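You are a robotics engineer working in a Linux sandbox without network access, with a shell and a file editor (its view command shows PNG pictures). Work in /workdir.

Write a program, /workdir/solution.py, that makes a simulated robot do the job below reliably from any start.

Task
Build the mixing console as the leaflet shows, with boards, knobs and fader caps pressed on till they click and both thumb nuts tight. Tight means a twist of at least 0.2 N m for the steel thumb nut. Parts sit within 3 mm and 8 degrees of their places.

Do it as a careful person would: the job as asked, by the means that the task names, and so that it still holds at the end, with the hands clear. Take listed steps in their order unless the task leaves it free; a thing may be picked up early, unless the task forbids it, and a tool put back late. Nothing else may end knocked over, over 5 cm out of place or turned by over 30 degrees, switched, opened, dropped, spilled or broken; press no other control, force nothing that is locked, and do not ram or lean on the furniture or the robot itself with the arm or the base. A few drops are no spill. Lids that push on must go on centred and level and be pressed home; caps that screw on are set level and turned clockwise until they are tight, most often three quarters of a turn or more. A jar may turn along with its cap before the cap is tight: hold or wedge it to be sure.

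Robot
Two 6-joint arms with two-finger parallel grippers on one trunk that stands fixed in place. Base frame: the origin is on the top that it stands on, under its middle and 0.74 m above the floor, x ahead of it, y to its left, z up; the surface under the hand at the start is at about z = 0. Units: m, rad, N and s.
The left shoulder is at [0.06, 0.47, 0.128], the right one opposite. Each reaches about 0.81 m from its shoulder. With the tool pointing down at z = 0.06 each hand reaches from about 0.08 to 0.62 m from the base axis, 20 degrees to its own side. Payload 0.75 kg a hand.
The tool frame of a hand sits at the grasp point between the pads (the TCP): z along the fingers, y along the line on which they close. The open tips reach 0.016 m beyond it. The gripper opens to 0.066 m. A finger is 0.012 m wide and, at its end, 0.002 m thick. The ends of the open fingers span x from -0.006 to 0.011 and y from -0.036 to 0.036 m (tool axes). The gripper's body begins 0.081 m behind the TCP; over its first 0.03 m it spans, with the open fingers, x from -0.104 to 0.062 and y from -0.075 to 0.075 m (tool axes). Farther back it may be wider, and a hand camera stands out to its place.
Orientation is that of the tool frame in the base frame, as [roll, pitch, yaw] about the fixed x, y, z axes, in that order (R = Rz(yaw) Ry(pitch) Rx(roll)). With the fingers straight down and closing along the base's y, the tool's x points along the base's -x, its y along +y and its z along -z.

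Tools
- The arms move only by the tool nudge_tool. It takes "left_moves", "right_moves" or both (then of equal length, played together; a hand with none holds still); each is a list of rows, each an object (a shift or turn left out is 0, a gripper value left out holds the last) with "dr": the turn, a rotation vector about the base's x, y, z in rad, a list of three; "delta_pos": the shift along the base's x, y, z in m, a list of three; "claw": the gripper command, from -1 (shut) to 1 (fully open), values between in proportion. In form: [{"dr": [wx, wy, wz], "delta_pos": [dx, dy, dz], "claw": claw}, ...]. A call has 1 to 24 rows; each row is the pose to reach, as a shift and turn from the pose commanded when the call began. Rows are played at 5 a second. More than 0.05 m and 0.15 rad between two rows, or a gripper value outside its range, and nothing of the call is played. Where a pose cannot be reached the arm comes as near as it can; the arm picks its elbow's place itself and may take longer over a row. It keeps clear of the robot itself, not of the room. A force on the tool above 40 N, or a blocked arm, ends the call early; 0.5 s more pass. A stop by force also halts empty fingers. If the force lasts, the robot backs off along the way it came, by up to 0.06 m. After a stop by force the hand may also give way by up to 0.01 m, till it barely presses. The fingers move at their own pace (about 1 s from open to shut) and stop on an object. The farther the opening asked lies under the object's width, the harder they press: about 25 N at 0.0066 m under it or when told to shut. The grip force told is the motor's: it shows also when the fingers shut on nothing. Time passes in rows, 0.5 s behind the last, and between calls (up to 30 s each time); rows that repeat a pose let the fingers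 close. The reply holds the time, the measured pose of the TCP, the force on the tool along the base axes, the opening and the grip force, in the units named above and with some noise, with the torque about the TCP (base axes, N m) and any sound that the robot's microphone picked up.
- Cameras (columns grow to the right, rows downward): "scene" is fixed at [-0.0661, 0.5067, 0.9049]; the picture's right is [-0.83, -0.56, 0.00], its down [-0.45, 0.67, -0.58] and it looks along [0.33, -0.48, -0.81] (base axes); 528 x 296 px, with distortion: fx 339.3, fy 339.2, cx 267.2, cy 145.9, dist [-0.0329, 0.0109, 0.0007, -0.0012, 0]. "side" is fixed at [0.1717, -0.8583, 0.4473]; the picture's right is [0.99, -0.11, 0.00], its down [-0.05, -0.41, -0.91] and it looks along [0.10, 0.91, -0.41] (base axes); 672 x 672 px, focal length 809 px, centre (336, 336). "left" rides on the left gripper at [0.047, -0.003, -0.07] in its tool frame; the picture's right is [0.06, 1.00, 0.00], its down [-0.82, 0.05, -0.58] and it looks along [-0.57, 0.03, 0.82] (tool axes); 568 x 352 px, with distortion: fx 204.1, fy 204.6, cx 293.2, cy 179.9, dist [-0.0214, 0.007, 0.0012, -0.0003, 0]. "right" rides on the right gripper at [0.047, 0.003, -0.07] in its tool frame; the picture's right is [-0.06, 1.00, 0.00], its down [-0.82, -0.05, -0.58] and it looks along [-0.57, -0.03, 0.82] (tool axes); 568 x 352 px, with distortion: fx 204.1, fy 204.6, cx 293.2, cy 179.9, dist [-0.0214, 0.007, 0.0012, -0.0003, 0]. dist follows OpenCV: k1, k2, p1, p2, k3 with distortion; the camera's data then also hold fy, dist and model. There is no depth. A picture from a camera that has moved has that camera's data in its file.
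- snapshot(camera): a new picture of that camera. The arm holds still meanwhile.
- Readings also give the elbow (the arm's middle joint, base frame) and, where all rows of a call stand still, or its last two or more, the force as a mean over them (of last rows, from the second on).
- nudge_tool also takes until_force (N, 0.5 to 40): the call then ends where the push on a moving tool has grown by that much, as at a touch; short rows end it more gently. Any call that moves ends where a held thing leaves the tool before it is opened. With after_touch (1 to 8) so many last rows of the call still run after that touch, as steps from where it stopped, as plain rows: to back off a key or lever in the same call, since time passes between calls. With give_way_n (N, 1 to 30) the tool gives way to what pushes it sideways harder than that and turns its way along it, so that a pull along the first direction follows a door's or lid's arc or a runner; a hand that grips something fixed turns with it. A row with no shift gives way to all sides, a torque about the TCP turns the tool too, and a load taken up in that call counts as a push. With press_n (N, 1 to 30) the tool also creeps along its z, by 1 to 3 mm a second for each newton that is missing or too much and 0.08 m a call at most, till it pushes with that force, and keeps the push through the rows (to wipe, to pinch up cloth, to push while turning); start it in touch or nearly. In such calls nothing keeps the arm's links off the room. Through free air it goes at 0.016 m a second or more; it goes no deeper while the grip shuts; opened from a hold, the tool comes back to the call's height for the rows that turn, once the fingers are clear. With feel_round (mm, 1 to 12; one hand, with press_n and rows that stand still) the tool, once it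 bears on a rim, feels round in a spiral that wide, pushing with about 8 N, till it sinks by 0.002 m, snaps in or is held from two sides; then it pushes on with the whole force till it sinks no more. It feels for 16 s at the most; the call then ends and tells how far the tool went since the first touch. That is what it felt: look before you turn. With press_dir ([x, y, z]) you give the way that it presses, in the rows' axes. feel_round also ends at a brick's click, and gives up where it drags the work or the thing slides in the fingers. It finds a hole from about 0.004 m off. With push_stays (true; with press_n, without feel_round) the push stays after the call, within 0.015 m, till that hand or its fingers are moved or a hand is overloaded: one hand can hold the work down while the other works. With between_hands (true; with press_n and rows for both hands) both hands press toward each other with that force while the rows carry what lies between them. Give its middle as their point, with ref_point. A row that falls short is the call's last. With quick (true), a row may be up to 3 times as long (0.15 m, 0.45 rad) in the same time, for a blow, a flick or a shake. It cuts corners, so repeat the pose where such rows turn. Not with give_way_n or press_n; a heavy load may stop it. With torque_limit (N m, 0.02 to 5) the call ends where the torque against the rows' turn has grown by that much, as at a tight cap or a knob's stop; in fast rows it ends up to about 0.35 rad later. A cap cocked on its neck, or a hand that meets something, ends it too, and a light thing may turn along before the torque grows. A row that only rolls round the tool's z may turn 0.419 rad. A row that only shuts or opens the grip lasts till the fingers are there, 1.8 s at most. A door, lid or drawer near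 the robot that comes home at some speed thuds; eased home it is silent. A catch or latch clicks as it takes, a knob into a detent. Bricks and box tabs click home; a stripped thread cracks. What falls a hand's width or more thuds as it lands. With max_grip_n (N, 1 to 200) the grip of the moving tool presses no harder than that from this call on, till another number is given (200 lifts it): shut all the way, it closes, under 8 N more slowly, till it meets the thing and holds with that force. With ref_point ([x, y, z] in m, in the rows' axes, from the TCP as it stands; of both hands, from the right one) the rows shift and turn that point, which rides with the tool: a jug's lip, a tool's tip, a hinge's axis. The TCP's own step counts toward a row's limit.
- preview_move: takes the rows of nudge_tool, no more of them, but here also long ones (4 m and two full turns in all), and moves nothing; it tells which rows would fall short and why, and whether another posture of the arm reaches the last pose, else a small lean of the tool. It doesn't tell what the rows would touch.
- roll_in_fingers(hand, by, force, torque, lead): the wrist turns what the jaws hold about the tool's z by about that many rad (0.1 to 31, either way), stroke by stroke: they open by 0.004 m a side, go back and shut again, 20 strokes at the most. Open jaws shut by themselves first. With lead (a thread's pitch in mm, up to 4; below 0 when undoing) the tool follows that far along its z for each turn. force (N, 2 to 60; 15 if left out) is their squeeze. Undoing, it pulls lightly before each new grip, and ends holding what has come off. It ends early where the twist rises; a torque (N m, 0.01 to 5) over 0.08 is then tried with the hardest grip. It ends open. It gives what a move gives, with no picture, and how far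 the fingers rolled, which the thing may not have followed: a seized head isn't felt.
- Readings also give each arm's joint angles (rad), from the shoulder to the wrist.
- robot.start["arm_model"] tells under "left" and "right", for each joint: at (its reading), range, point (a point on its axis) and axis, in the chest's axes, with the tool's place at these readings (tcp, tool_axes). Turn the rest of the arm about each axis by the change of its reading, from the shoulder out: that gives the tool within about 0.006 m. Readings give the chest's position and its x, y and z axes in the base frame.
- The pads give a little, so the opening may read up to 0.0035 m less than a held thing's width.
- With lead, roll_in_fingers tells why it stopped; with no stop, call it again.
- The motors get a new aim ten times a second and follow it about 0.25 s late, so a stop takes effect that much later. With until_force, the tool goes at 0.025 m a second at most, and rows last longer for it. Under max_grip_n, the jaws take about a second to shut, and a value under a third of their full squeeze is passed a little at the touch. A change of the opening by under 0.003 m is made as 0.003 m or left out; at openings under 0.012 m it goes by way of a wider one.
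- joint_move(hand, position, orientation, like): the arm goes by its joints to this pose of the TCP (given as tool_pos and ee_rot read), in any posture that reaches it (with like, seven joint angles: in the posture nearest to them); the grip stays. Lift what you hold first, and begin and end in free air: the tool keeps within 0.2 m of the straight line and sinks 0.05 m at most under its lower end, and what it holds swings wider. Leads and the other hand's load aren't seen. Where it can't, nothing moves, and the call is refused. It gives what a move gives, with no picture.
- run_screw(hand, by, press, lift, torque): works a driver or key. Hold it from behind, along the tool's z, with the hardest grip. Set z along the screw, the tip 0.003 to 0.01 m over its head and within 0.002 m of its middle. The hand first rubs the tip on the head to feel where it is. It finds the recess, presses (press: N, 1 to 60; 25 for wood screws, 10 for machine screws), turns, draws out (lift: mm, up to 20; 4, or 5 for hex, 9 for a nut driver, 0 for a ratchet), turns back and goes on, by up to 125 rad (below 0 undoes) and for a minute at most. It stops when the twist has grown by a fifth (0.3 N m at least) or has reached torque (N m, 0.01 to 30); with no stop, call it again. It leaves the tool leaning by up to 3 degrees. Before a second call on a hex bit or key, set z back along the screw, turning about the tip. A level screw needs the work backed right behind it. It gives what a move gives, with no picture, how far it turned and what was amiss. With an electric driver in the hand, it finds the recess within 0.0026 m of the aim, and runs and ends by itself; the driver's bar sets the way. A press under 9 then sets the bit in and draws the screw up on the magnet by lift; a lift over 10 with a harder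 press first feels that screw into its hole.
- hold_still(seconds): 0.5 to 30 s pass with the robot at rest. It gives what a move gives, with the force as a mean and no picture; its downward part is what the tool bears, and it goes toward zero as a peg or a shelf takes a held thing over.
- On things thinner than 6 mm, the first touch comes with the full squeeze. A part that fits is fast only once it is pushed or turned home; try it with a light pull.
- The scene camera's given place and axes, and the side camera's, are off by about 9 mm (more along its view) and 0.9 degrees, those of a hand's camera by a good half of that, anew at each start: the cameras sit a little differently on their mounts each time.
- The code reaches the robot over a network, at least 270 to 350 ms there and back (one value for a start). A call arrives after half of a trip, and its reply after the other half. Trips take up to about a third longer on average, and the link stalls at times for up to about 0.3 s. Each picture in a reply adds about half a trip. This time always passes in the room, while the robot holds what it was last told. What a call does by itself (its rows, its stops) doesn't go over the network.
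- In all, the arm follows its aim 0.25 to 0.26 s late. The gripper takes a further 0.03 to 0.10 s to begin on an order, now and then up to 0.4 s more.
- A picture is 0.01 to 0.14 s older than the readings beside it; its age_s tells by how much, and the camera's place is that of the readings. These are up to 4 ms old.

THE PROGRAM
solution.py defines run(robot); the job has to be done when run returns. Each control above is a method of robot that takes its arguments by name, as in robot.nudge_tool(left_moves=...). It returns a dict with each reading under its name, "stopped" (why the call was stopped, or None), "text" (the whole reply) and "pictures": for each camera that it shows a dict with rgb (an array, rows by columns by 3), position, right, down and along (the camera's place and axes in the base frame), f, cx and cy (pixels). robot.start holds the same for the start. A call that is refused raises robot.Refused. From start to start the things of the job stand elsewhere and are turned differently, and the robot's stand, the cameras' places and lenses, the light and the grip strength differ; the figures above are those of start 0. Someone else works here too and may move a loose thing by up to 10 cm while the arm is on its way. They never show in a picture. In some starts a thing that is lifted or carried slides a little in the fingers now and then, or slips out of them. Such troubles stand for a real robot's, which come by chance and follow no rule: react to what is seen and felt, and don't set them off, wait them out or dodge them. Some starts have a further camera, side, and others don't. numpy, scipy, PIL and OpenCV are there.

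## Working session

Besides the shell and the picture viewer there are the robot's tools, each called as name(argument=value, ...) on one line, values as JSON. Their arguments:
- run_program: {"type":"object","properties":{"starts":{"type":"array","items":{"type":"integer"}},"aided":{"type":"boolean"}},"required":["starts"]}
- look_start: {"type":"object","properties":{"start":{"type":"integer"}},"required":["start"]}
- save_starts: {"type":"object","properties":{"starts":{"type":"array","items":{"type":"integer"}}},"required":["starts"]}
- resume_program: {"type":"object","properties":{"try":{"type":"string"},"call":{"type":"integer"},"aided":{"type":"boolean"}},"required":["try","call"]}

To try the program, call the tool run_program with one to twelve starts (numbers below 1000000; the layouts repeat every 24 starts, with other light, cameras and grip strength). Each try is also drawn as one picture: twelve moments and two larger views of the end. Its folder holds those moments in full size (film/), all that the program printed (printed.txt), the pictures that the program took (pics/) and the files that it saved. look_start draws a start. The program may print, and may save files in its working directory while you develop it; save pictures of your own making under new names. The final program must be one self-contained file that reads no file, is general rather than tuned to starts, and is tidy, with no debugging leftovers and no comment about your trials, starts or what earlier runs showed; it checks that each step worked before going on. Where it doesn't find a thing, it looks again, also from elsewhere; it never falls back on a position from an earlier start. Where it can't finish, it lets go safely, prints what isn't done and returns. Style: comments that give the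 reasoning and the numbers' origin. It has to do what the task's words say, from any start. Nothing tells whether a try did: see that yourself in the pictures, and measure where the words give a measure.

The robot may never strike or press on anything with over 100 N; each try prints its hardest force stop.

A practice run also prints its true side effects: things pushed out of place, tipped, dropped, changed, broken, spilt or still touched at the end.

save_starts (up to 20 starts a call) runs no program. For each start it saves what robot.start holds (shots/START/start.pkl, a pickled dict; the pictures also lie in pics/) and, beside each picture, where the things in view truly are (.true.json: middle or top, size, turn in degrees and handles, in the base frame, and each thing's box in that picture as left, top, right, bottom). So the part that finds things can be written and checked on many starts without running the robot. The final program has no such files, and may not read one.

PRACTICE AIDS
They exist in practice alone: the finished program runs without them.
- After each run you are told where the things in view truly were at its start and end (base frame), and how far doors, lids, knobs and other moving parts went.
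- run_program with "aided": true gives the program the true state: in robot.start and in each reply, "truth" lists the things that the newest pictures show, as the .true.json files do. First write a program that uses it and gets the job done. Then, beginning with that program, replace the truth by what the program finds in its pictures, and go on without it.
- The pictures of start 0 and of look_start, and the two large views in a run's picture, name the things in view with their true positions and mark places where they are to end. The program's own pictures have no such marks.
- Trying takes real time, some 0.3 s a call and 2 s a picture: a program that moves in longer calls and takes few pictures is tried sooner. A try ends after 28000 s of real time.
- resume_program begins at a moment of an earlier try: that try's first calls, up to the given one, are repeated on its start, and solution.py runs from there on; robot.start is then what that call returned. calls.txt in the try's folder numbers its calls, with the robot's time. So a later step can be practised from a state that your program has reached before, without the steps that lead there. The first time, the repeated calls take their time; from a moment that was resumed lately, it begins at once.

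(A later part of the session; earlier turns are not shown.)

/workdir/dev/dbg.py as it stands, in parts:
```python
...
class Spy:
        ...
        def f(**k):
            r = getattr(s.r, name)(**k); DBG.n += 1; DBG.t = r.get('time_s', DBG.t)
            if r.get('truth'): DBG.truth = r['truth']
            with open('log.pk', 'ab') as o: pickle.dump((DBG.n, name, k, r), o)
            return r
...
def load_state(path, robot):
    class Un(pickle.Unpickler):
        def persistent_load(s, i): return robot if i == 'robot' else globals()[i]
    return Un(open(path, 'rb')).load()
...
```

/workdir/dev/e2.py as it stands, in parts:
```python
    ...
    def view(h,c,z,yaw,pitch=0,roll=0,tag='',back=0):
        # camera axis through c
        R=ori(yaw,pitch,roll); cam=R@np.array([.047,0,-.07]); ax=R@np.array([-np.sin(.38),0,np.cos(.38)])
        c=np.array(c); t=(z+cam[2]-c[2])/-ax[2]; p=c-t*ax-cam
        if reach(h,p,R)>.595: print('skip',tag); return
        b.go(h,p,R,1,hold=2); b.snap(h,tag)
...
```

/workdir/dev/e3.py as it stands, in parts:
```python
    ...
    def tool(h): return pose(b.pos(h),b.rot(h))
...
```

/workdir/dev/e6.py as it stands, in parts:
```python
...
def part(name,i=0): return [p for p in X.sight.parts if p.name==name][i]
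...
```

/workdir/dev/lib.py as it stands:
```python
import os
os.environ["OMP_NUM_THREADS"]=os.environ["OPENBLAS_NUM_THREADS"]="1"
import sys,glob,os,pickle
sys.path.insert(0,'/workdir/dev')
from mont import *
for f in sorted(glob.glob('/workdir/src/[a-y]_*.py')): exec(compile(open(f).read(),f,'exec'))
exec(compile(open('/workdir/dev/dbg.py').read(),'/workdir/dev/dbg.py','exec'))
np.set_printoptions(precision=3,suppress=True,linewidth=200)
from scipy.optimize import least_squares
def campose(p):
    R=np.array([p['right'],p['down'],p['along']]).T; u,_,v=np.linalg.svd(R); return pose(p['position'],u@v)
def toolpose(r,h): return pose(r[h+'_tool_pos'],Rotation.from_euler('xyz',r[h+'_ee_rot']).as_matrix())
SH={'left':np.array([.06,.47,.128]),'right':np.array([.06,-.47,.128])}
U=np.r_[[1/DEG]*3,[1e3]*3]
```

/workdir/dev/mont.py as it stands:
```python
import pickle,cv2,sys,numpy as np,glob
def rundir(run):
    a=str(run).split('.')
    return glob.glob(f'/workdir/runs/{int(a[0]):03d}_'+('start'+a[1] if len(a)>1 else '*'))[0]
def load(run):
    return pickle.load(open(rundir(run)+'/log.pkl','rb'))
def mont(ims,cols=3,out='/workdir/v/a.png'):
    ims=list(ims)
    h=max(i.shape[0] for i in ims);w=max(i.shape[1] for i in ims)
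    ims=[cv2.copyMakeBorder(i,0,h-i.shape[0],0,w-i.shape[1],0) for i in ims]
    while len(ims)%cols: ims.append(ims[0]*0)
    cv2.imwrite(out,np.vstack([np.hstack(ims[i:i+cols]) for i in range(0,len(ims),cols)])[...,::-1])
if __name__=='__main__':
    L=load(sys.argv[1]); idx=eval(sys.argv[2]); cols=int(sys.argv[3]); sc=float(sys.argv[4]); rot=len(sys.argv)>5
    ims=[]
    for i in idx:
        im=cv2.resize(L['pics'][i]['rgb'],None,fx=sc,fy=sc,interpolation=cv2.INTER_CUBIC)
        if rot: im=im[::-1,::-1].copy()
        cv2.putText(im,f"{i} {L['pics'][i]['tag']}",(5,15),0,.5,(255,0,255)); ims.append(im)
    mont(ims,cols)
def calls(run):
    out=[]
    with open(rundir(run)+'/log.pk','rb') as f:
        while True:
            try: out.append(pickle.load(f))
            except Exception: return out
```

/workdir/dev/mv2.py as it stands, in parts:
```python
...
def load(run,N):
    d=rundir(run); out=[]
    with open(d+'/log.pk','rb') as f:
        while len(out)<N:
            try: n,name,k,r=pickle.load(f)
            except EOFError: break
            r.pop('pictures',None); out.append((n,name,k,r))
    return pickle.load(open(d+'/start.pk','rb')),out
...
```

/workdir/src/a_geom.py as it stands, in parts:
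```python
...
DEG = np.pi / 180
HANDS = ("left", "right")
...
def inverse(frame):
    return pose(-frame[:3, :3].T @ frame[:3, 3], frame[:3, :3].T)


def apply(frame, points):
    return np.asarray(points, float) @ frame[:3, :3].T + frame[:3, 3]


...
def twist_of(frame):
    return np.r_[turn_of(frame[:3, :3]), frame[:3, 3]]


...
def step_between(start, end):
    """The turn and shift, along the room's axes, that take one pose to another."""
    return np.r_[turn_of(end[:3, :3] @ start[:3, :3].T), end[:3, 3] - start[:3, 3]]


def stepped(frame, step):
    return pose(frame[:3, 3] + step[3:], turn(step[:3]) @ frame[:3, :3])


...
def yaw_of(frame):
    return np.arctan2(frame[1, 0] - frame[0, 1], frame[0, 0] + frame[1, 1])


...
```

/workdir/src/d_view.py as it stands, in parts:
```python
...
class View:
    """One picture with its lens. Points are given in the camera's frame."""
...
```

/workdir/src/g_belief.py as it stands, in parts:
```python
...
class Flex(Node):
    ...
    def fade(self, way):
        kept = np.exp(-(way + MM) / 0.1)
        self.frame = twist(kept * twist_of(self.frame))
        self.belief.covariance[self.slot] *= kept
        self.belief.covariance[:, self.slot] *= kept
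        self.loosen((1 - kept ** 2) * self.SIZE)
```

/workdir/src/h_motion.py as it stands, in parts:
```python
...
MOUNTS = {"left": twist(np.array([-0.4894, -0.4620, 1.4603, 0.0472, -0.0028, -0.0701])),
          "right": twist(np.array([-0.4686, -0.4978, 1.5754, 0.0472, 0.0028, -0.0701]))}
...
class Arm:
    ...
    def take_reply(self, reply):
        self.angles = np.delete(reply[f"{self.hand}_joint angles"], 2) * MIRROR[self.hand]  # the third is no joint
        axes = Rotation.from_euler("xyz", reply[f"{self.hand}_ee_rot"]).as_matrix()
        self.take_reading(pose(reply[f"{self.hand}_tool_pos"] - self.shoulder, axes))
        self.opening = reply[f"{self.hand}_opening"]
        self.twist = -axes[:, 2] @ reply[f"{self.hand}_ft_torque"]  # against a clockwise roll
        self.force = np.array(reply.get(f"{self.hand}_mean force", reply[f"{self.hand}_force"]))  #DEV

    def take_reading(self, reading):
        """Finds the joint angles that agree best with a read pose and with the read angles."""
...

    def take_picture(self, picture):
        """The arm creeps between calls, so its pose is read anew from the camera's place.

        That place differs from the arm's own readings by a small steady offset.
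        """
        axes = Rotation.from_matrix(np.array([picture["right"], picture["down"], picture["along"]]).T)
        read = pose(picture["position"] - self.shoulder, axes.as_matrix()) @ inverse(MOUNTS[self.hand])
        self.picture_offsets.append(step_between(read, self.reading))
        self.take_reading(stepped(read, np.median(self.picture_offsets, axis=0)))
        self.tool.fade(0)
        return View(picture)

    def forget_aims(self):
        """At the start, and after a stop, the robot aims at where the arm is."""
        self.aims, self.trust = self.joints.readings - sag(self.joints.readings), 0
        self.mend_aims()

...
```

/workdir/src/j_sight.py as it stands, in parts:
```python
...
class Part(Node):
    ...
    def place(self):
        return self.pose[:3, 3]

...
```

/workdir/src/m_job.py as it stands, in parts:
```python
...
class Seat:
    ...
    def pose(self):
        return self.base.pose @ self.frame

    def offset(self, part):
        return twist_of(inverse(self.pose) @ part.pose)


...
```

```bash
cd /workdir; W=170 ./nt 30.78 600 760 'SEAT|SLID|PECK|CHECK|look|SETBACK|inhand|PLAN' | head -70; ls runs/030_start78/st
```

```text
601 PECK knob [0. 0.] [-0.1 -0.6] [0.6 1.3 0. 0.6 0.8 4.5] [-0.1 1.]
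602 look case 0.84/710 0.5; knob 0.95/37 0.2;
602 inhand knob [-0.1 -0. -0. 0.1 -0. 0.2] [0.1 0. -0.2] 16.8
602 CHECK held knob est [330.7 15.7 44.9] true-est [-1.7 39.3 -3.9] yaw -27.45 -70.0 tilt 1.39 0
611 look case 0.87/580 0.7; knob 1.00/58 0.5;
611 SEATED green board's knob True True [-0. -0. -0. 0.2 -0.1 0.1]
611 CHECK seated knob est [330.7 16.3 40.6] true-est [-1.7 38.7 0.4] yaw -27.49 -70.0 tilt 0.1 0
611 SEAT blue board's knob
611 PLAN knob 0.19 left open 32.0 grip 0.16 margin 0.45 0.5 None
613 look knob 0.79/42 2.5;
616 look knob 0.89/61 1.6;
619 CHECK shut knob est [519.3 290.4 8.5] true-est [0.7 -0.4 0.5] yaw 17.37 -95.0 tilt 0.0 0
621 look knob 1.00/40 1.6;
621 inhand knob [-0.1 0. -0. 1.1 -0. 0.7] [1.5 0.2 0.6] 16.8
621 CHECK held knob est [518.3 288.9 38.2] true-est [0.7 1.1 -0.2] yaw 17.22 -95.0 tilt 0.11 0
624 SLID case 0.92 0.93 4.77 [0. 0.1 -0.1 2. -2.2 0.7]
624 look case 0.93/563 3.1; knob 1.00/39 0.3;
624 inhand knob [-0.1 -0. -0. 1.2 -0. 0.7] [0.1 0. 0.3] 16.8
624 CHECK held knob est [328.3 -25.8 78.4] true-est [2.7 1.8 -0.4] yaw -27.7 -140.0 tilt 0.19 0
626 look case 0.93/586 0.2; knob 0.96/40 0.5;
626 inhand knob [-0.1 0.1 0. 1.2 0. 0.8] [-0.1 0. 0.5] 16.8
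626 CHECK held knob est [328.8 -26.3 63.8] true-est [2.2 1.3 0.2] yaw -27.69 -140.0 tilt 0.16 0
630 PECK knob [0. 0.] [-0.1 0.2] [0.6 0.2 0.1 1.3 -1.1 11.7] [-1.1 1.3]
632 look case 0.95/577 0.3; knob 1.00/40 0.4;
632 inhand knob [-0.2 0.2 0. 1.2 0. 0.8] [-0.1 0. 0.4] 16.8
632 CHECK held knob est [327.1 -28.4 52.8] true-est [1.9 1.4 0.2] yaw -27.58 -140.0 tilt 0.71 1
638 PECK knob [0.8 0.] [1.4 -0.7] [0.1 -0. 0. -0.2 0.8 11.6] [0.8 -0.1]
640 look case 0.94/581 0.3; knob 1.00/40 0.4;
640 inhand knob [-0.2 0.3 0. 1.2 0. 0.8] [-0.1 -0. 0.4] 16.8
640 CHECK held knob est [327.6 -26.9 54.4] true-est [2.4 1.9 -0.4] yaw -27.6 -140.0 tilt 0.12 0
643 PECK knob [-0.8 0.] [-0.8 -0.2] [0.1 -0.3 0. 0.8 -1.6 11.3] [-1.5 0.8]
645 look case 0.95/586 0.4; knob 0.98/40 0.3;
645 inhand knob [-0.2 0.4 0.1 1.1 0. 0.9] [-0. 0.1 0.3] 16.8
645 CHECK held knob est [326.9 -29. 55.2] true-est [2.1 2. -0.2] yaw -27.45 -140.0 tilt 0.36 0
651 PECK knob [0. 0.8] [-0.1 0.9] [0.1 -0.3 0.1 1.9 -0.6 11.5] [-0.6 1.9]
653 look case 0.94/574 0.2; knob 1.00/40 0.3;
653 inhand knob [-0.2 0.4 0.1 1.1 0. 0.9] [-0.1 0. 0.3] 16.8
653 CHECK held knob est [328.6 -28.7 54.6] true-est [2.4 1.7 0.4] yaw -27.48 -139.0 tilt 0.31 0
657 PECK knob [0. -0.8] [0.2 -0.6] [0.5 -0. -0. -0.2 -0.7 11.4] [-0.6 -0.2]
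659 look case 0.95/579 0.3; knob 0.98/40 0.3;
659 inhand knob [-0.3 0.5 0.1 1.1 0. 0.9] [-0.1 0. 0.3] 16.8
659 CHECK held knob est [327. -28.3 55.8] true-est [2. 1.3 0.2] yaw -27.63 -140.0 tilt 0.34 1
663 PECK knob [0.8 0.8] [0.5 0.9] [-0. 0.3 -0. 1.2 0.2 11.3] [0.2 1.2]
665 look case 0.94/581 0.4; knob 1.00/40 0.3;
665 inhand knob [-0.3 0.5 0.1 1.1 0. 0.9] [-0.1 0. 0.3] 16.8
665 CHECK held knob est [329. -27.2 55.3] true-est [2. 1.2 -0.3] yaw -27.6 -139.0 tilt 0.16 1
670 PECK knob [-0.8 -0.8] [-0.5 -0.8] [0.1 0.6 0. 0.4 -1.6 11.2] [-1.6 0.4]
672 look case 0.95/590 0.4; knob 0.92/40 0.4;
672 inhand knob [-0.3 0.5 0.1 1.1 0. 0.9] [-0.2 -0. 0.3] 16.8
672 CHECK held knob est [326.7 -29.2 56.9] true-est [2.3 1.2 0.1] yaw -27.5 -139.0 tilt 0.53 1
678 PECK knob [0.8 -0.8] [1.3 -2.] [0.2 0.2 0.1 0.1 -0.1 11.2] [-0.1 0.1]
680 look case 0.94/575 0.4; knob 1.00/40 0.2;
680 inhand knob [-0.3 0.5 0.1 1.1 0. 0.9] [-0.1 -0. 0.2] 16.8
680 CHECK held knob est [327.9 -27.5 55.2] true-est [2.1 1.5 -0.2] yaw -27.43 -139.0 tilt 0.09 1
684 PECK knob [-0.8 0.8] [-0.7 1.1] [0.2 -0.3 -0.2 2. -2.1 11.3] [-2. 2.]
686 look case 0.94/576 0.2; knob 1.00/40 0.2;
686 inhand knob [-0.3 0.6 0.1 1.1 0. 1.] [-0.1 0. 0.2] 16.8
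686 CHECK held knob est [328.6 -30. 53.4] true-est [2.4 2. 0.6] yaw -27.75 -139.0 tilt 0.33 0
691 PECK knob [1.6 0.] [1.5 -0.2] [0.1 -0. 0.1 0.6 1. 11.3] [1. 0.6]
693 look case 0.94/587 0.3; knob 1.00/40 0.3;
693 inhand knob [-0.3 0.6 0.1 1.1 0. 1.] [-0.1 -0. 0.2] 16.8
693 CHECK held knob est [328.9 -26.1 55.2] true-est [2.1 1.1 -0.2] yaw -27.49 -139.0 tilt 0.13 0
699 PECK knob [-1.6 0.] [-1.8 0.2] [-0.2 -0.1 0.1 1.1 -2.4 11.1] [-2.3 1.1]
701 look case 0.94/587 0.3; knob 0.93/40 0.2;
701 inhand knob [-0.3 0.6 0.1 1.1 0. 1.] [-0.1 0. 0.2] 16.8
701 CHECK held knob est [327. -29.8 56.6] true-est [2. 1.8 0.4] yaw -27.52 -139.0 tilt 0.51 1
706 PECK knob [0. 1.6] [0.1 1.9] [0.3 0.2 0.1 2.8 -0.9 11.2] [-0.9 2.8]
708 look case 0.93/590 0.4; knob 1.00/40 0.1;
708 inhand knob [-0.3 0.6 0.2 1. 0. 1.] [-0. 0. 0.1] 16.8
708 CHECK held knob est [330.5 -30.5 56.8] true-est [1.5 1.5 0.2] yaw -27.39 -139.0 tilt 0.05 1
111.pk
144.pk
149.pk
183.pk
217.pk
253.pk
279.pk
283.pk
364.pk
37.pk
419.pk
423.pk
521.pk
550.pk
580.pk
611.pk
64.pk
713.pk
758.pk
790.pk
818.pk
848.pk
```

```bash
cd /workdir/dev; cat > x3.py <<'E'
from lib import *
for n in sorted(int(f[:-3]) for f in os.listdir('../runs/030_start78/st')):
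    job=load_state(f'../runs/030_start78/st/{n}.pk',None)
    out=[]
    for s in job.seats[1:5]:
        if s.part: out.append(np.round(s.offset(s.part)*U,1)[2:5])
    print(n, (job.case.place*1e3).round(1), round(yaw_of(job.case.pose)/DEG,1), *out, [ (twist_of(inverse(MOUNTS[a.hand])@a.camera.frame)*U).round(1) for a in job.arms] if n>590 and n<800 else '')
E
python3 x3.py
```

```text
37 [322.7  29.8  -0. ] -91.1 
64 [322.9  29.9  -0. ] -91.1 
111 [322.1  31.4  -0. ] -91.0 [-0. -0.  0.] 
144 [322.   31.4  -0. ] -91.0 [-0. -0.  0.] [ 0.  -0.1  0. ] 
149 [322.   31.3  -0. ] -91.0 [-0. -0.  0.] [ 0.  -0.1  0. ] 
183 [321.9  31.3  -0. ] -91.0 [-0. -0.  0.] [ 0.  -0.1  0. ] [-0.  -0.1 -0.1] 
217 [321.9  31.3  -0. ] -91.0 [-0. -0.  0.] [ 0.  -0.1  0. ] [-0.  -0.1 -0.1] [ 0.1 -0.  -0.1] 
253 [322.9  30.7  -0. ] -91.1 [-0. -0.  0.] [ 0.  -0.1  0. ] [-0.  -0.1 -0.1] [ 0.1 -0.  -0.1] 
279 [322.8  30.7  -0. ] -91.1 [-0. -0.  0.] [ 0.  -0.1  0. ] [-0.  -0.1 -0.1] [ 0.1 -0.  -0.1] 
283 [322.8  30.7  -0. ] -91.2 [-0. -0.  0.] [ 0.  -0.1  0. ] [-0.  -0.1 -0.1] [ 0.1 -0.  -0.1] 
364 [322.8  30.6  -0. ] -91.2 [-0. -0.  0.] [ 0. -0.  0.] [ 0.  -0.  -0.1] [ 0.1 -0.  -0.1] 
419 [322.2  30.7  -0. ] -91.2 [-0. -0.  0.] [ 0. -0.  0.] [ 0.  -0.  -0.1] [ 0.1 -0.  -0. ] 
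423 [322.2  30.7  -0. ] -91.2 [-0. -0.  0.] [ 0. -0.  0.] [ 0.  -0.  -0.1] [ 0.1 -0.  -0.1] 
521 [315.2  37.3  -0. ] -87.7 [-0.  0.  0.] [ 0.  -0.1  0. ] [ 0.  -0.  -0.1] [ 0.1 -0.  -0.1] 
550 [315.4  36.3  -0. ] -87.5 [-0.1  0.   0.1] [ 0.  -0.1  0. ] [ 0.  -0.  -0.1] [ 0.1 -0.  -0.1] 
580 [315.7  36.1  -0. ] -87.4 [-0.1  0.   0.1] [ 0.  -0.1  0.1] [ 0.  -0.  -0.1] [ 0.1 -0.  -0.1] 
611 [315.6  35.8  -0. ] -87.4 [-0.1  0.   0.1] [ 0.  -0.1  0.1] [-0.1 -0.   0. ] [ 0.1 -0.  -0.1] [array([  0.2,   0.4,  -0.5,   7.5,  -2.5, -12.1]), array([-0.1,  0.3, -0.4, -2.7, -0. , -1.4])]
713 [313.9  33.8  -0. ] -87.5 [-0.1  0.   0.1] [ 0.  -0.1  0.1] [-0.1 -0.   0. ] [ 0.1 -0.  -0.1] [array([  0.2,   0.4,  -0.5,   7.4,  -2.4, -12.2]), array([-0.1,  0.3, -0.4, -2.7, -0. , -1.4])]
758 [316.1  35.9  -0. ] -87.4 [-0.1  0.   0.1] [ 0.  -0.1  0.1] [-0.1 -0.   0. ] [ 0.2 -0.1  0. ] [array([  0.2,   0.4,  -0.5,   7.4,  -2.4, -12.2]), array([-0.1,  0.3, -0.4, -2.7, -0. , -1.4])]
790 [315.5  35.5  -0. ] -87.3 [-0.1  0.   0.1] [ 0.  -0.1  0.1] [-0.1 -0.   0. ] [ 0.2 -0.1  0. ] [array([  0.2,   0.4,  -0.5,   7.5,  -2.4, -12.2]), array([-0.1,  0.3, -0.4, -2.7, -0. , -1.4])]
818 [315.4  35.4  -0. ] -87.3 [-0.1  0.   0.1] [ 0.  -0.1  0.1] [-0.1 -0.   0. ] [ 0.2 -0.1  0. ] 
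848 [315.2  35.4  -0. ] -87.3 [-0.1  0.   0.1] [ 0.  -0.1  0.1] [-0.1 -0.   0. ] [ 0.2 -0.1  0. ] 
```

```bash
cd /workdir; W=170 ./nt 30.78 708 760 'SEAT|SLID|PECK|CHECK|look|SETBACK|inhand|PLAN|lower|press|sunk' | head -50; cd dev; cat > x3.py <<'E'
from lib import *
f=open('../runs/030_start78/log.pk','rb')
while 1:
    try: n,name,k,r=pickle.load(f)
    except EOFError: break
    if n in (611,624,626,632,640,708,740,758,790) and r.get('truth'):
        print(n,[(t['name'][:9],np.round(np.array(t['centre'])*1e3).tolist(),t['yaw'],t['tilt']) for t in r['truth'] if 'case' in t['name'] or 'knob' in t['name'] or 'blue' in t['name'] and 'board' in t['name'] or 'face' in t['name']])
E
python3 x3.py
```

```text
708 look case 0.93/590 0.4; knob 1.00/40 0.1;
708 inhand knob [-0.3 0.6 0.2 1. 0. 1.] [-0. 0. 0.1] 16.8
708 CHECK held knob est [330.5 -30.5 56.8] true-est [1.5 1.5 0.2] yaw -27.39 -139.0 tilt 0.05 1
711 PECK knob [0. -1.6] [-0.1 -1.8] [0.2 0.4 0. -1.2 0.1 11.6] [0.2 -1.2]
713 look case 0.95/578 0.2; knob 1.00/40 0.2;
713 inhand knob [-0.3 0.6 0.2 1. 0. 1.] [-0. 0. 0.2] 16.8
713 CHECK held knob est [327. -26.7 55.2] true-est [2. 1.7 0.8] yaw -27.34 -138.0 tilt 0.28 1
713 SETBACK the knob doesn't go in
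717 look case 0.82/240 0.9; knob 1.00/40 0.2;
722 PLAN knob 0.2 left open 32.0 grip 0.16 margin 0.45 0.49 None
728 look knob 1.00/36 1.4;
731 look knob 1.00/62 0.4;
735 CHECK shut knob est [518.4 290.1 8.5] true-est [0.6 -1.1 0.5] yaw 17.38 -93.0 tilt 0.0 0
737 look knob 1.00/39 2.1;
737 inhand knob [-0.1 0.2 -0.2 1.4 0.1 1.6] [1.9 -0.5 0.5] 16.8
737 CHECK held knob est [517.7 292.1 37.] true-est [1.3 -2.1 1.] yaw 17.5 -94.0 tilt 0.41 0
740 SLID case 0.87 0.86 3.22 [-0.1 -0. 0.2 -2.4 1.8 -0.1]
740 look case 0.86/571 3.0; knob 0.97/39 0.2;
740 inhand knob [-0. -0.1 -0.2 1.6 0.1 1.6] [0.2 -0. 0.1] 16.8
740 CHECK held knob est [330. -24.5 79.] true-est [0. -1.5 -0.] yaw -27.61 -139.0 tilt 0.32 0
742 look case 0.86/556 0.1; knob 0.94/38 0.1;
742 inhand knob [-0. -0.3 -0.2 1.6 0. 1.6] [0.1 -0. 0.1] 16.8
742 CHECK held knob est [332.3 -22.2 63.] true-est [-0.3 -0.8 0.] yaw -27.5 -138.0 tilt 0.49 0
748 PECK knob [0. 0.] [-0.4 0.] [0.8 0.9 0.2 0.7 -0.3 5.3] [0.3 -0.8]
749 look case 0.84/606 0.4; knob 1.00/39 0.1;
749 inhand knob [-0. -0.3 -0.2 1.7 0. 1.6] [0.1 0. 0.] 16.8
749 CHECK held knob est [333.3 -22.6 45.5] true-est [-0.3 -1.4 0.5] yaw -27.11 -138.0 tilt 1.42 1
749 sunk? [0.9 1.1 0.2 0. 1. 5.]
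750 lower [0.6 0.8 0.1 0.5 -0.5 1.4] [-1.1 -0.6 0.1]
751 press 16 [0.2 -1.5 12.6] [335.7 -19.4 56.1] 0
752 press 20 [3.5 -6. 18.7] [335.9 -19.6 53.8] 1
758 look case 0.97/570 0.1; knob 1.00/58 0.6;
758 SEATED blue board's knob True True [0. 0. -0. 0. 0.2 0.]
758 CHECK seated knob est [333. -23. 40.6] true-est [-0. -1. 0.4] yaw -27.19 -135.0 tilt 0.09 0
758 SEAT red fader cap
758 PLAN red cap 0.66 right open 35.9 grip 0.31 margin 0.38 0.4 None
611 [('console c', [316.0, 35.0, 24.0], -87.0, 0), ('faceplate', [315.0, 35.0, 42.0], -87.0, 0), ('blue chan', [301.0, -26.0, 28.0], -87.0, 0), ('console k', [329.0, 55.0, 41.0], -70.0, 0), ('console k', [520.0, 290.0, 9.0], -96.0, 0), ('console k', [327.0, 95.0, 41.0], -100.0, 0)]
624 [('console c', [316.0, 35.0, 24.0], -87.0, 0), ('faceplate', [315.0, 35.0, 42.0], -87.0, 0), ('blue chan', [301.0, -26.0, 28.0], -87.0, 0), ('console k', [329.0, 55.0, 41.0], -70.0, 0), ('console k', [331.0, -24.0, 78.0], -140.0, 0), ('console k', [327.0, 95.0, 41.0], -100.0, 0)]
626 [('console c', [316.0, 35.0, 24.0], -87.0, 0), ('faceplate', [315.0, 35.0, 42.0], -87.0, 0), ('blue chan', [301.0, -26.0, 28.0], -87.0, 0), ('console k', [329.0, 55.0, 41.0], -70.0, 0), ('console k', [331.0, -25.0, 64.0], -140.0, 0), ('console k', [327.0, 95.0, 41.0], -100.0, 0)]
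632 [('console c', [316.0, 35.0, 24.0], -87.0, 0), ('faceplate', [315.0, 35.0, 42.0], -87.0, 0), ('blue chan', [301.0, -26.0, 28.0], -87.0, 0), ('console k', [329.0, 55.0, 41.0], -70.0, 0), ('console k', [329.0, -27.0, 53.0], -140.0, 1), ('console k', [327.0, 95.0, 41.0], -100.0, 0)]
640 [('console c', [316.0, 35.0, 24.0], -87.0, 0), ('faceplate', [315.0, 35.0, 42.0], -87.0, 0), ('blue chan', [301.0, -26.0, 28.0], -87.0, 0), ('console k', [329.0, 55.0, 41.0], -70.0, 0), ('console k', [330.0, -25.0, 54.0], -140.0, 0), ('console k', [327.0, 95.0, 41.0], -100.0, 0)]
708 [('console c', [316.0, 35.0, 24.0], -87.0, 0), ('faceplate', [315.0, 35.0, 42.0], -87.0, 0), ('blue chan', [301.0, -26.0, 28.0], -87.0, 0), ('console k', [329.0, 55.0, 41.0], -70.0, 0), ('console k', [332.0, -29.0, 57.0], -139.0, 1), ('console k', [327.0, 95.0, 41.0], -100.0, 0)]
740 [('console c', [316.0, 35.0, 24.0], -87.0, 0), ('faceplate', [315.0, 35.0, 42.0], -87.0, 0), ('blue chan', [301.0, -26.0, 28.0], -87.0, 0), ('console k', [329.0, 55.0, 41.0], -70.0, 0), ('console k', [330.0, -26.0, 79.0], -139.0, 0), ('console k', [327.0, 95.0, 41.0], -100.0, 0)]
758 [('console c', [316.0, 35.0, 24.0], -87.0, 0), ('faceplate', [315.0, 35.0, 42.0], -87.0, 0), ('blue chan', [301.0, -26.0, 28.0], -87.0, 0), ('console k', [329.0, 55.0, 41.0], -70.0, 0), ('console k', [333.0, -24.0, 41.0], -135.0, 0), ('console k', [327.0, 95.0, 41.0], -100.0, 0)]
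790 [('console c', [316.0, 35.0, 24.0], -87.0, 0), ('faceplate', [315.0, 35.0, 42.0], -87.0, 0), ('blue chan', [301.0, -26.0, 28.0], -87.0, 0), ('console k', [329.0, 55.0, 41.0], -70.0, 0), ('console k', [333.0, -24.0, 41.0], -135.0, 0), ('console k', [327.0, 95.0, 41.0], -100.0, 0)]
```

```bash
cd /workdir/dev; cat > x3.py <<'E'
from lib import *
for n in (611,713,758):
    job=load_state(f'../runs/030_start78/st/{n}.pk',None)
    s=[s for s in job.seats if s.name.startswith("blue board's")][0]
    print(n, s.pose[:3,3]*1e3, twist_of(s.frame)*U, twist_of(s.base.frame)*U, twist_of(job.case.pose)*U, s.base.parent is job.case)
    for a in job.arms:
        if a.held: print('held',a.held.place*1e3, apply(a.held.pose,a.held.shape.centre)*1e3, s.offset(a.held)*U)
E
python3 x3.py; cd ..;  W=170 ./nt 30.78 624 645 
```

```text
611 [332.283 -23.414  31.98 ] [ 0.  0.  0.  0. 32. 20.] [ -0.015   0.004   0.114  59.952 -18.052  12.003] [ -0.023   0.021 -87.431 315.644  35.79   -0.008] True
713 [330.483 -25.437  31.982] [ 0.  0. 60.  0. 32. 20.] [ -0.015   0.004   0.114  59.954 -18.052  12.003] [ -0.038   0.014 -87.53  313.943  33.788  -0.02 ] True
held [326.944 -26.676  46.732] [326.982 -26.693  55.242] [ 0.024  0.244  0.075 -2.581 -2.737 14.747]
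758 [332.874 -23.173  32.007] [ 0.  0. 60.  0. 32. 20.] [ -0.041  -0.029   0.182  59.904 -17.991  12.044] [ -0.041   0.012 -87.373 316.106  35.903  -0.024] True
624 SLID case 0.92 0.93 4.77 [0. 0.1 -0.1 2. -2.2 0.7]
624 look case 0.93/563 3.1; knob 1.00/39 0.3;
624 inhand knob [-0.1 -0. -0. 1.2 -0. 0.7] [0.1 0. 0.3] 16.8
624 CHECK held knob est [328.3 -25.8 78.4] true-est [2.7 1.8 -0.4] yaw -27.7 -140.0 tilt 0.19 0
626 look case 0.93/586 0.2; knob 0.96/40 0.5;
626 inhand knob [-0.1 0.1 0. 1.2 0. 0.8] [-0.1 0. 0.5] 16.8
626 CHECK held knob est [328.8 -26.3 63.8] true-est [2.2 1.3 0.2] yaw -27.69 -140.0 tilt 0.16 0
626 settle [-0.2 0.1 0.3 1.5 0.7 -7.4]
627 settle [-0.7 0.3 0.1 -0.2 -0.1 -1.4]
628 settle [-0.8 -0. 0.1 0.6 -0.5 -0.6]
629 settle [-0.7 0.2 -0. -0.1 0.2 -0.5]
630 PECK knob [0. 0.] [-0.1 0.2] [0.6 0.2 0.1 1.3 -1.1 11.7] [-1.1 1.3]
632 look case 0.95/577 0.3; knob 1.00/40 0.4;
632 inhand knob [-0.2 0.2 0. 1.2 0. 0.8] [-0.1 0. 0.4] 16.8
632 CHECK held knob est [327.1 -28.4 52.8] true-est [1.9 1.4 0.2] yaw -27.58 -140.0 tilt 0.71 1
632 settle [-0.7 -0. 0.2 3.5 3.4 3.7]
633 settle [-0.2 -0.1 0.3 0.7 0.4 2.7]
634 settle [-0.1 0.2 -0. -0.4 -0.2 0.5]
635 settle [-0. 0.3 -0. -0.6 0.2 0.4]
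636 settle [-0. 0.3 -0. -0.6 0.1 0.5]
638 PECK knob [0.8 0.] [1.4 -0.7] [0.1 -0. 0. -0.2 0.8 11.6] [0.8 -0.1]
640 look case 0.94/581 0.3; knob 1.00/40 0.4;
640 inhand knob [-0.2 0.3 0. 1.2 0. 0.8] [-0.1 -0. 0.4] 16.8
640 CHECK held knob est [327.6 -26.9 54.4] true-est [2.4 1.9 -0.4] yaw -27.6 -140.0 tilt 0.12 0
640 settle [0.1 0.1 0.2 2.3 0.6 2.1]
641 settle [-0.1 0.7 -0.1 -1.1 -1. 1.1]
642 settle [0.1 0.4 -0.1 0.2 -0.1 0.9]
643 PECK knob [-0.8 0.] [-0.8 -0.2] [0.1 -0.3 0. 0.8 -1.6 11.3] [-1.5 0.8]
645 look case 0.95/586 0.4; knob 0.98/40 0.3;
645 inhand knob [-0.2 0.4 0.1 1.1 0. 0.9] [-0. 0.1 0.3] 16.8
645 CHECK held knob est [326.9 -29. 55.2] true-est [2.1 2. -0.2] yaw -27.45 -140.0 tilt 0.36 0
645 settle [0.3 0.3 0. 4.2 3. 1.3]
```

```bash
cd /workdir/dev; cat > x3.py <<'E'
from lib import *
np.set_printoptions(precision=1)
f=open('../runs/030_start78/log.pk','rb')
job=load_state(f'../runs/030_start78/st/713.pk',None); arm=job.arms[0]; part=arm.held
while 1:
    try: n,name,k,r=pickle.load(f)
    except EOFError: break
    if 624<=n<=653 or 740<=n<=752:
        if name=='snapshot':
            T=[np.array(t['centre'])*1e3 for t in r['truth'] if 'knob' in t['name'] and t['centre'][1]<0]
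            arm.take_picture(r['pictures']['left'])
            print(n,'snap',T, apply(part.pose,part.shape.centre)*1e3)
        else:
            arm.take_reply(r)
            print(n,len(k['left_moves']),np.array(r['left_tool_pos'])*1e3, arm.joints.readings*1e3, 'foot',part.place*1e3, arm.force, r['stopped'])
E
python3 x3.py
```

```text
624 snap [array([331., -24.,  78.])] [327.8 -26.1  73.7]
625 6 [333.4 -21.3  81.9] [-976.3  714.7  993.  -253.1 1329.9 1111.7] foot [331.8 -24.1  54.5] [-3.2  4.3 -1.3] None
626 snap [array([331., -25.,  64.])] [329.1 -26.1  63.4]
627 7 [332.2 -23.3  76.3] [-982.3  725.5  990.7 -246.9 1324.5 1106.5] foot [330.5 -25.7  49. ] [-1.7  2.4 -1.7] None
628 4 [331.5 -22.9  75.6] [-981.8  727.1  990.7 -250.2 1327.8 1106.4] foot [329.7 -25.3  48.2] [-2.1  4.  -1.3] None
629 4 [332.2 -23.5  75.5] [-982.1  727.2  990.8 -248.3 1323.2 1104.6] foot [330.5 -25.9  48.1] [ 3.  -3.8 -0.5] None
630 8 [332.9 -24.9  70.6] [-981.6  737.9  988.1 -251.3 1316.1 1106.2] foot [331.  -27.3  43.3] [ 1.7 -4.7  5.9] None
631 5 [332.2 -24.2  70.7] [-981.8  734.9  993.  -251.8 1315.9 1106.4] foot [330.3 -26.6  43.4] [-0.7  0.9 -1.3] None
632 snap [array([329., -27.,  53.])] [327.5 -28.3  52.6]
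633 5 [331.9 -23.1  72.6] [-977.6  722.4 1011.7 -262.2 1304.  1120.1] foot [330.  -25.5  45.2] [ 1.4 -1.  -0.8] None
634 5 [332.9 -22.4  74.7] [-977.4  716.9 1014.1 -256.9 1302.4 1114.1] foot [331.1 -25.   47.4] [-0.7  0.5 -1. ] None
635 4 [333.1 -22.7  74.8] [-977.3  716.7 1014.1 -257.5 1300.3 1114.8] foot [331.3 -25.4  47.5] [ 1.5 -3.8 -0.2] None
636 4 [333.  -22.5  74.7] [-977.2  716.7 1014.5 -257.4 1300.4 1114.8] foot [331.3 -25.3  47.4] [-1.9  2.  -1.2] None
637 4 [332.2 -21.7  73.3] [-977.4  716.6 1019.3 -258.1 1300.7 1114.4] foot [330.4 -24.2  45.9] [-2.9  3.6 -1.9] None
638 7 [332.6 -22.6  70.7] [-977.1  719.5 1022.9 -260.6 1291.7 1116.8] foot [330.6 -25.1  43.4] [-4.6  6.5 -1.7] None
639 5 [332.2 -22.1  73. ] [-977.2  715.8 1022.6 -260.5 1295.6 1117.1] foot [330.2 -24.7  45.5] [ 3.6 -6.  -0.7] None
640 snap [array([330., -25.,  54.])] [327.9 -26.7  54.4]
641 5 [332.7 -22.9  74.1] [-980.4  713.9 1020.8 -251.3 1292.8 1109.4] foot [331.  -25.5  46.9] [ 4.4 -5.7  0.6] None
642 4 [331.7 -23.8  74.5] [-980.4  713.9 1020.9 -258.5 1292.5 1111.4] foot [329.8 -26.4  47.2] [ 2.6 -4.6  1.8] None
643 8 [332.3 -24.9  70.6] [-980.1  724.5 1014.5 -260.1 1290.5 1113.3] foot [330.3 -27.6  43.3] [ 3.7 -3.3  8.1] None
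644 5 [331.4 -24.1  73.5] [-980.5  717.1 1018.6 -260.4 1293.  1111.7] foot [329.5 -26.8  46.2] [ 1.3 -1.2 -0.5] None
645 snap [array([329., -27.,  55.])] [327.3 -28.7  55.3]
646 5 [331.9 -22.8  75.4] [-976.9  717.2 1011.9 -264.1 1306.6 1114.2] foot [329.8 -25.4  48.2] [-3.4  4.8 -1.5] None
647 4 [333.4 -22.9  74.5] [-976.8  717.2 1014.1 -258.5 1298.5 1113.8] foot [331.6 -25.6  47.4] [ 4.4 -5.7  0.4] None
648 4 [333.2 -23.2  73.9] [-976.9  716.8 1017.5 -260.4 1294.5 1114.3] foot [331.3 -25.9  46.7] [ 3.6 -5.6  0.5] None
649 4 [332.7 -22.9  73.9] [-977.1  715.9 1019.1 -260.8 1294.8 1114.9] foot [330.9 -25.6  46.7] [ 1.  -0.9 -0.5] None
650 4 [333.  -23.4  75.7] [-977.4  713.1 1018.7 -260.1 1293.  1115.2] foot [331.2 -26.2  48.4] [ 0.1 -0.1 -0.6] None
651 8 [333.9 -24.5  70.8] [-976.9  725.9 1011.7 -261.4 1291.9 1115.3] foot [331.9 -27.1  43.6] [-2.7  2.1  0.5] None
652 5 [333.6 -24.   72.9] [-976.9  721.9 1012.3 -261.  1293.8 1114.9] foot [331.8 -26.9  45.6] [ 0.5 -0.8 -1.7] None
653 snap [array([331., -27.,  55.])] [329.1 -28.5  54.7]
740 snap [array([330., -26.,  79.])] [399.7  30.6  59.5]
741 6 [335.5 -18.   81.9] [ -968.7   703.1  1014.4  -257.2  1317.9 -2018.5] foot [331.4 -24.6  55.9] [ 1.4 -4.   0.7] None
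742 snap [array([332., -23.,  63.])] [333.  -20.1  63.1]
743 6 [336.  -18.6  75.5] [ -968.5   713.   1018.6  -258.2  1307.3 -2021.4] foot [331.7 -25.1  49.3] [ 0.1  0.3 -1.1] None
744 4 [335.8 -17.1  75.2] [ -968.4   712.3  1019.6  -255.   1312.8 -2017.9] foot [331.5 -23.5  49.1] [-1.1  0.5 -0.6] None
745 4 [336.1 -17.5  75.3] [ -968.4   712.6  1018.6  -255.   1311.4 -2022.9] foot [331.9 -23.9  49.3] [-2.5  4.1 -2.1] None
746 4 [336.  -17.9  75.7] [ -968.8   712.3  1018.1  -255.2  1311.4 -2023.1] foot [331.7 -24.2  49.6] [-2.3  2.7 -0.4] None
747 4 [336.  -17.9  75.8] [ -968.8   712.2  1018.   -255.2  1311.5 -2023.1] foot [331.7 -24.2  49.7] [-3.6  3.4 -0.2] None
748 8 [336.4 -18.9  64.4] [ -968.7   734.2  1016.3  -257.2  1300.7 -2021.4] foot [332.1 -25.2  38.3] [ 2.8 -5.2  1.8] None
749 snap [array([333., -24.,  46.])] [334.  -20.6  45.5]
750 6 [336.5 -18.9  60.4] [ -968.2   734.   1030.7  -260.1  1283.3 -2016.4] foot [332.  -25.2  34.2] [-1.1 -0.6  0.1] None
751 8 [336.5 -18.8  60. ] [ -968.5   733.1  1033.1  -258.4  1281.  -2018.6] foot [332.1 -25.1  34. ] [ 0.2 -1.5 12.6] None
752 5 [336.7 -19.   57.8] [ -969.3   733.8  1039.4  -256.8  1271.  -2018.4] foot [332.3 -25.4  31.7] [ 3.5 -6.  18.7] None
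```

```bash
cd /workdir/dev; cat > x3.py <<'E'
from lib import *
np.set_printoptions(precision=2)
for d in sorted(glob.glob('../runs/030_start*')):
  f=open(d+'/log.pk','rb'); last=pickle.load(open(d+'/start.pk','rb')); D={h:[] for h in HANDS}; keys=None
  while 1:
    try: n,name,k,r=pickle.load(f)
    except EOFError: break
    if name=='snapshot':
        h=k['camera']; keys=list(r); D[h].append((toolpose(last,h),campose(r['pictures'][h])@inverse(MOUNTS[h])))
    else: last=r
  for h in HANDS:
    S=np.array([step_between(a,b) for a,b in D[h]]); A=np.vstack([np.c_[np.eye(3),a[:3,:3]] for a,b in D[h]])
    out=[]
    for y,u in ((S[:,3:],1e3),(S[:,:3],1/DEG)):
        x=least_squares(lambda x:A@x-y.ravel()*u,np.zeros(6),loss='soft_l1',f_scale=.2).x
        out+=[x,(A@x-y.ravel()*u).reshape(-1,3).std(0)]
    print(d[-2:],h[0],len(S),'room|tool mm',out[0],out[1],'deg',out[2])
print(keys)
E
python3 x3.py
```

```text
73 l 56 room|tool mm [-0.03  0.58 -0.6   0.05  0.01 -0.01] [0.23 0.22 0.21] deg [ 0.04 -0.04 -0.04 -0.02 -0.02 -0.08]
73 r 107 room|tool mm [-1.35  0.84  0.26  0.06  0.02 -0.12] [0.19 0.21 0.16] deg [ 0.03 -0.03 -0.01  0.   -0.03 -0.03]
74 l 65 room|tool mm [-0.09 -0.43 -0.7   0.08  0.03 -0.19] [0.15 0.15 0.15] deg [-0.02  0.03  0.15 -0.01 -0.02  0.07]
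74 r 103 room|tool mm [ 0.69 -1.    0.51  0.04  0.09  0.25] [0.26 0.21 0.17] deg [-0.04  0.04 -0.06  0.01 -0.03 -0.13]
76 l 79 room|tool mm [ 0.24 -0.41 -0.57  0.05 -0.02  0.05] [0.26 0.24 0.17] deg [ 0.05  0.02  0.1  -0.03 -0.02  0.08]
76 r 103 room|tool mm [ 1.62 -0.26  0.35  0.03 -0.01 -0.03] [0.2  0.2  0.26] deg [ 0.05  0.02 -0.03 -0.   -0.03 -0.04]
77 l 71 room|tool mm [-0.33  0.08 -1.28  0.11  0.14 -0.75] [0.17 0.17 0.18] deg [-0.09 -0.09  0.18 -0.02 -0.01 -0.03]
77 r 100 room|tool mm [-1.04 -0.95  0.35  0.03  0.19  0.03] [0.17 0.2  0.23] deg [-0.09 -0.09  0.15  0.   -0.02 -0.06]
78 l 90 room|tool mm [ 0.35 -0.15 -0.21 -2.85  0.15  4.53] [0.17 0.17 0.22] deg [-0.    0.04 -0.14 -0.03 -0.02 -0.11]
78 r 93 room|tool mm [ 1.38  0.47  0.59  0.04 -0.03  0.27] [0.19 0.21 0.19] deg [ 0.    0.05 -0.14  0.01 -0.03 -0.1 ]
80 l 77 room|tool mm [ 0.4  -0.19 -0.16  0.03  0.01  0.41] [0.19 0.2  0.19] deg [ 0.06  0.03 -0.   -0.03 -0.02 -0.02]
80 r 94 room|tool mm [1.42 0.71 0.41 0.07 0.01 0.09] [0.15 0.17 0.19] deg [ 0.06  0.02 -0.05 -0.   -0.02 -0.09]
81 l 79 room|tool mm [ 0.35  0.2  -0.15  0.07 -0.    0.24] [0.2  0.2  0.16] deg [-0.07 -0.07 -0.03 -0.03 -0.02 -0.07]
81 r 93 room|tool mm [-0.1   1.06  0.13  0.04 -0.01 -0.12] [0.18 0.22 0.2 ] deg [-0.06 -0.05  0.04  0.02 -0.03  0.  ]
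83 l 70 room|tool mm [ 0.49 -0.08 -0.56  0.07  0.03 -0.03] [0.17 0.15 0.19] deg [ 0.02 -0.02  0.05 -0.03 -0.   -0.01]
83 r 101 room|tool mm [1.16 0.99 0.32 0.06 0.08 0.01] [0.18 0.21 0.19] deg [ 0.03 -0.01  0.07 -0.01 -0.03  0.03]
84 l 80 room|tool mm [-0.17 -0.41 -0.54  0.06  0.06 -0.02] [0.19 0.17 0.25] deg [-0.04 -0.03  0.06 -0.03 -0.02 -0.01]
84 r 87 room|tool mm [ 0.5  -1.25  0.32  0.05  0.05  0.05] [0.18 0.18 0.2 ] deg [-0.04 -0.03 -0.02 -0.   -0.02 -0.08]
85 l 56 room|tool mm [-0.44 -0.08 -0.71  0.08 -0.03 -0.02] [0.18 0.17 0.19] deg [ 0.17  0.01 -0.07 -0.02 -0.   -0.07]
85 r 109 room|tool mm [-0.22 -1.43  0.44  0.06  0.06  0.06] [0.15 0.2  0.2 ] deg [ 0.16  0.   -0.11 -0.01 -0.02 -0.1 ]
86 l 58 room|tool mm [ 0.12  0.45 -0.3   0.01  0.09  0.2 ] [0.18 0.14 0.24] deg [-0.01 -0.13  0.12 -0.01 -0.01 -0.02]
86 r 102 room|tool mm [-0.87  0.9   0.52 -0.98  0.04  1.56] [0.22 0.21 0.19] deg [-0.02 -0.13  0.09  0.01 -0.03 -0.02]
87 l 113 room|tool mm [-0.5   0.03 -0.53  0.1   0.28  0.09] [0.19 0.19 0.18] deg [ 0.08  0.02  0.05 -0.02  0.03 -0.05]
87 r 199 room|tool mm [-1.33 -0.58  0.25  0.05  0.1  -0.02] [0.2  0.17 0.19] deg [ 0.07  0.06  0.07 -0.   -0.02 -0.04]
['stopped', 'text', 'taken', 'truth', 'pictures']
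```

```bash
cd /workdir; cp -r src old/src_ctx8; cat dev/ed.py; python3 - <<'E'
import re
p='src/h_motion.py'; s=open(p).read()
a=s.index('    def take_picture(self'); b=s.index('    def forget_aims')
s=s[:a]+'''    def take_picture(self, picture):
        """The arm creeps between calls, so its pose is read anew from the camera's place.

        That place differs from the arm's own readings by two steady offsets, one in
        the room and one along the camera's view. All pictures so far tell these.
        """
        axes = Rotation.from_matrix(np.array([picture["right"], picture["down"], picture["along"]]).T)
        read = pose(picture["position"] - self.shoulder, axes.as_matrix()) @ inverse(MOUNTS[self.hand])
        slopes = np.c_[np.eye(6), np.r_[0, 0, 0, picture["along"]]]
        self.picture_offsets.append(np.c_[slopes, step_between(read, self.reading)])
        table = np.vstack(self.picture_offsets)
        self.take_reading(stepped(read, slopes @ np.linalg.lstsq(table[:, :-1], table[:, -1], rcond=None)[0]))
        self.tool.fade(0)
        return View(picture)

'''+s[b:]
open(p,'w').write(s)
E
du -sh runs; df -h . | tail -1; ls runs | wc -l; ls dev
```

```text
def sub(f,a,b,n=1):
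    f='/workdir/'+f; s=open(f).read(); assert a in s,(f,a); open(f,'w').write(s.replace(a,b,n))
def between(f,a,z,b):
    f='/workdir/'+f; s=open(f).read(); i=s.index(a); j=s.index(z,i) if z else len(s); open(f,'w').write(s[:i]+b+s[j:])
11G	runs
/dev/vda        252G   13G   69G  15% /
71
ba0.py
ba1.py
base0.py
cache
crop.py
dbg.py
det0.py
det1.py
det2.py
det3.py
det4.py
dv.py
e1.py
e2.py
e3.py
e4.py
e5.py
e6.py
e7.py
ed.py
err1.py
err2.pkl
err2.py
err20.pkl
err3.pkl
err7.pkl
fing0.py
fing1.py
fr2.py
fr3.py
fr4.py
fr5.py
fric0.py
fric1.py
kin0.py
lib.py
mock.py
mock0.py
mont.py
mv1.py
mv2.py
mv3.py
mv4.py
mv5.py
mv6.py
obs.pkl
ov.py
ovc.py
pl.py
plot.py
pmodels.py
pp.json
q.py
rect0.py
st.py
sv.py
svall
t.py
x1.py
x2.py
x3.py
```

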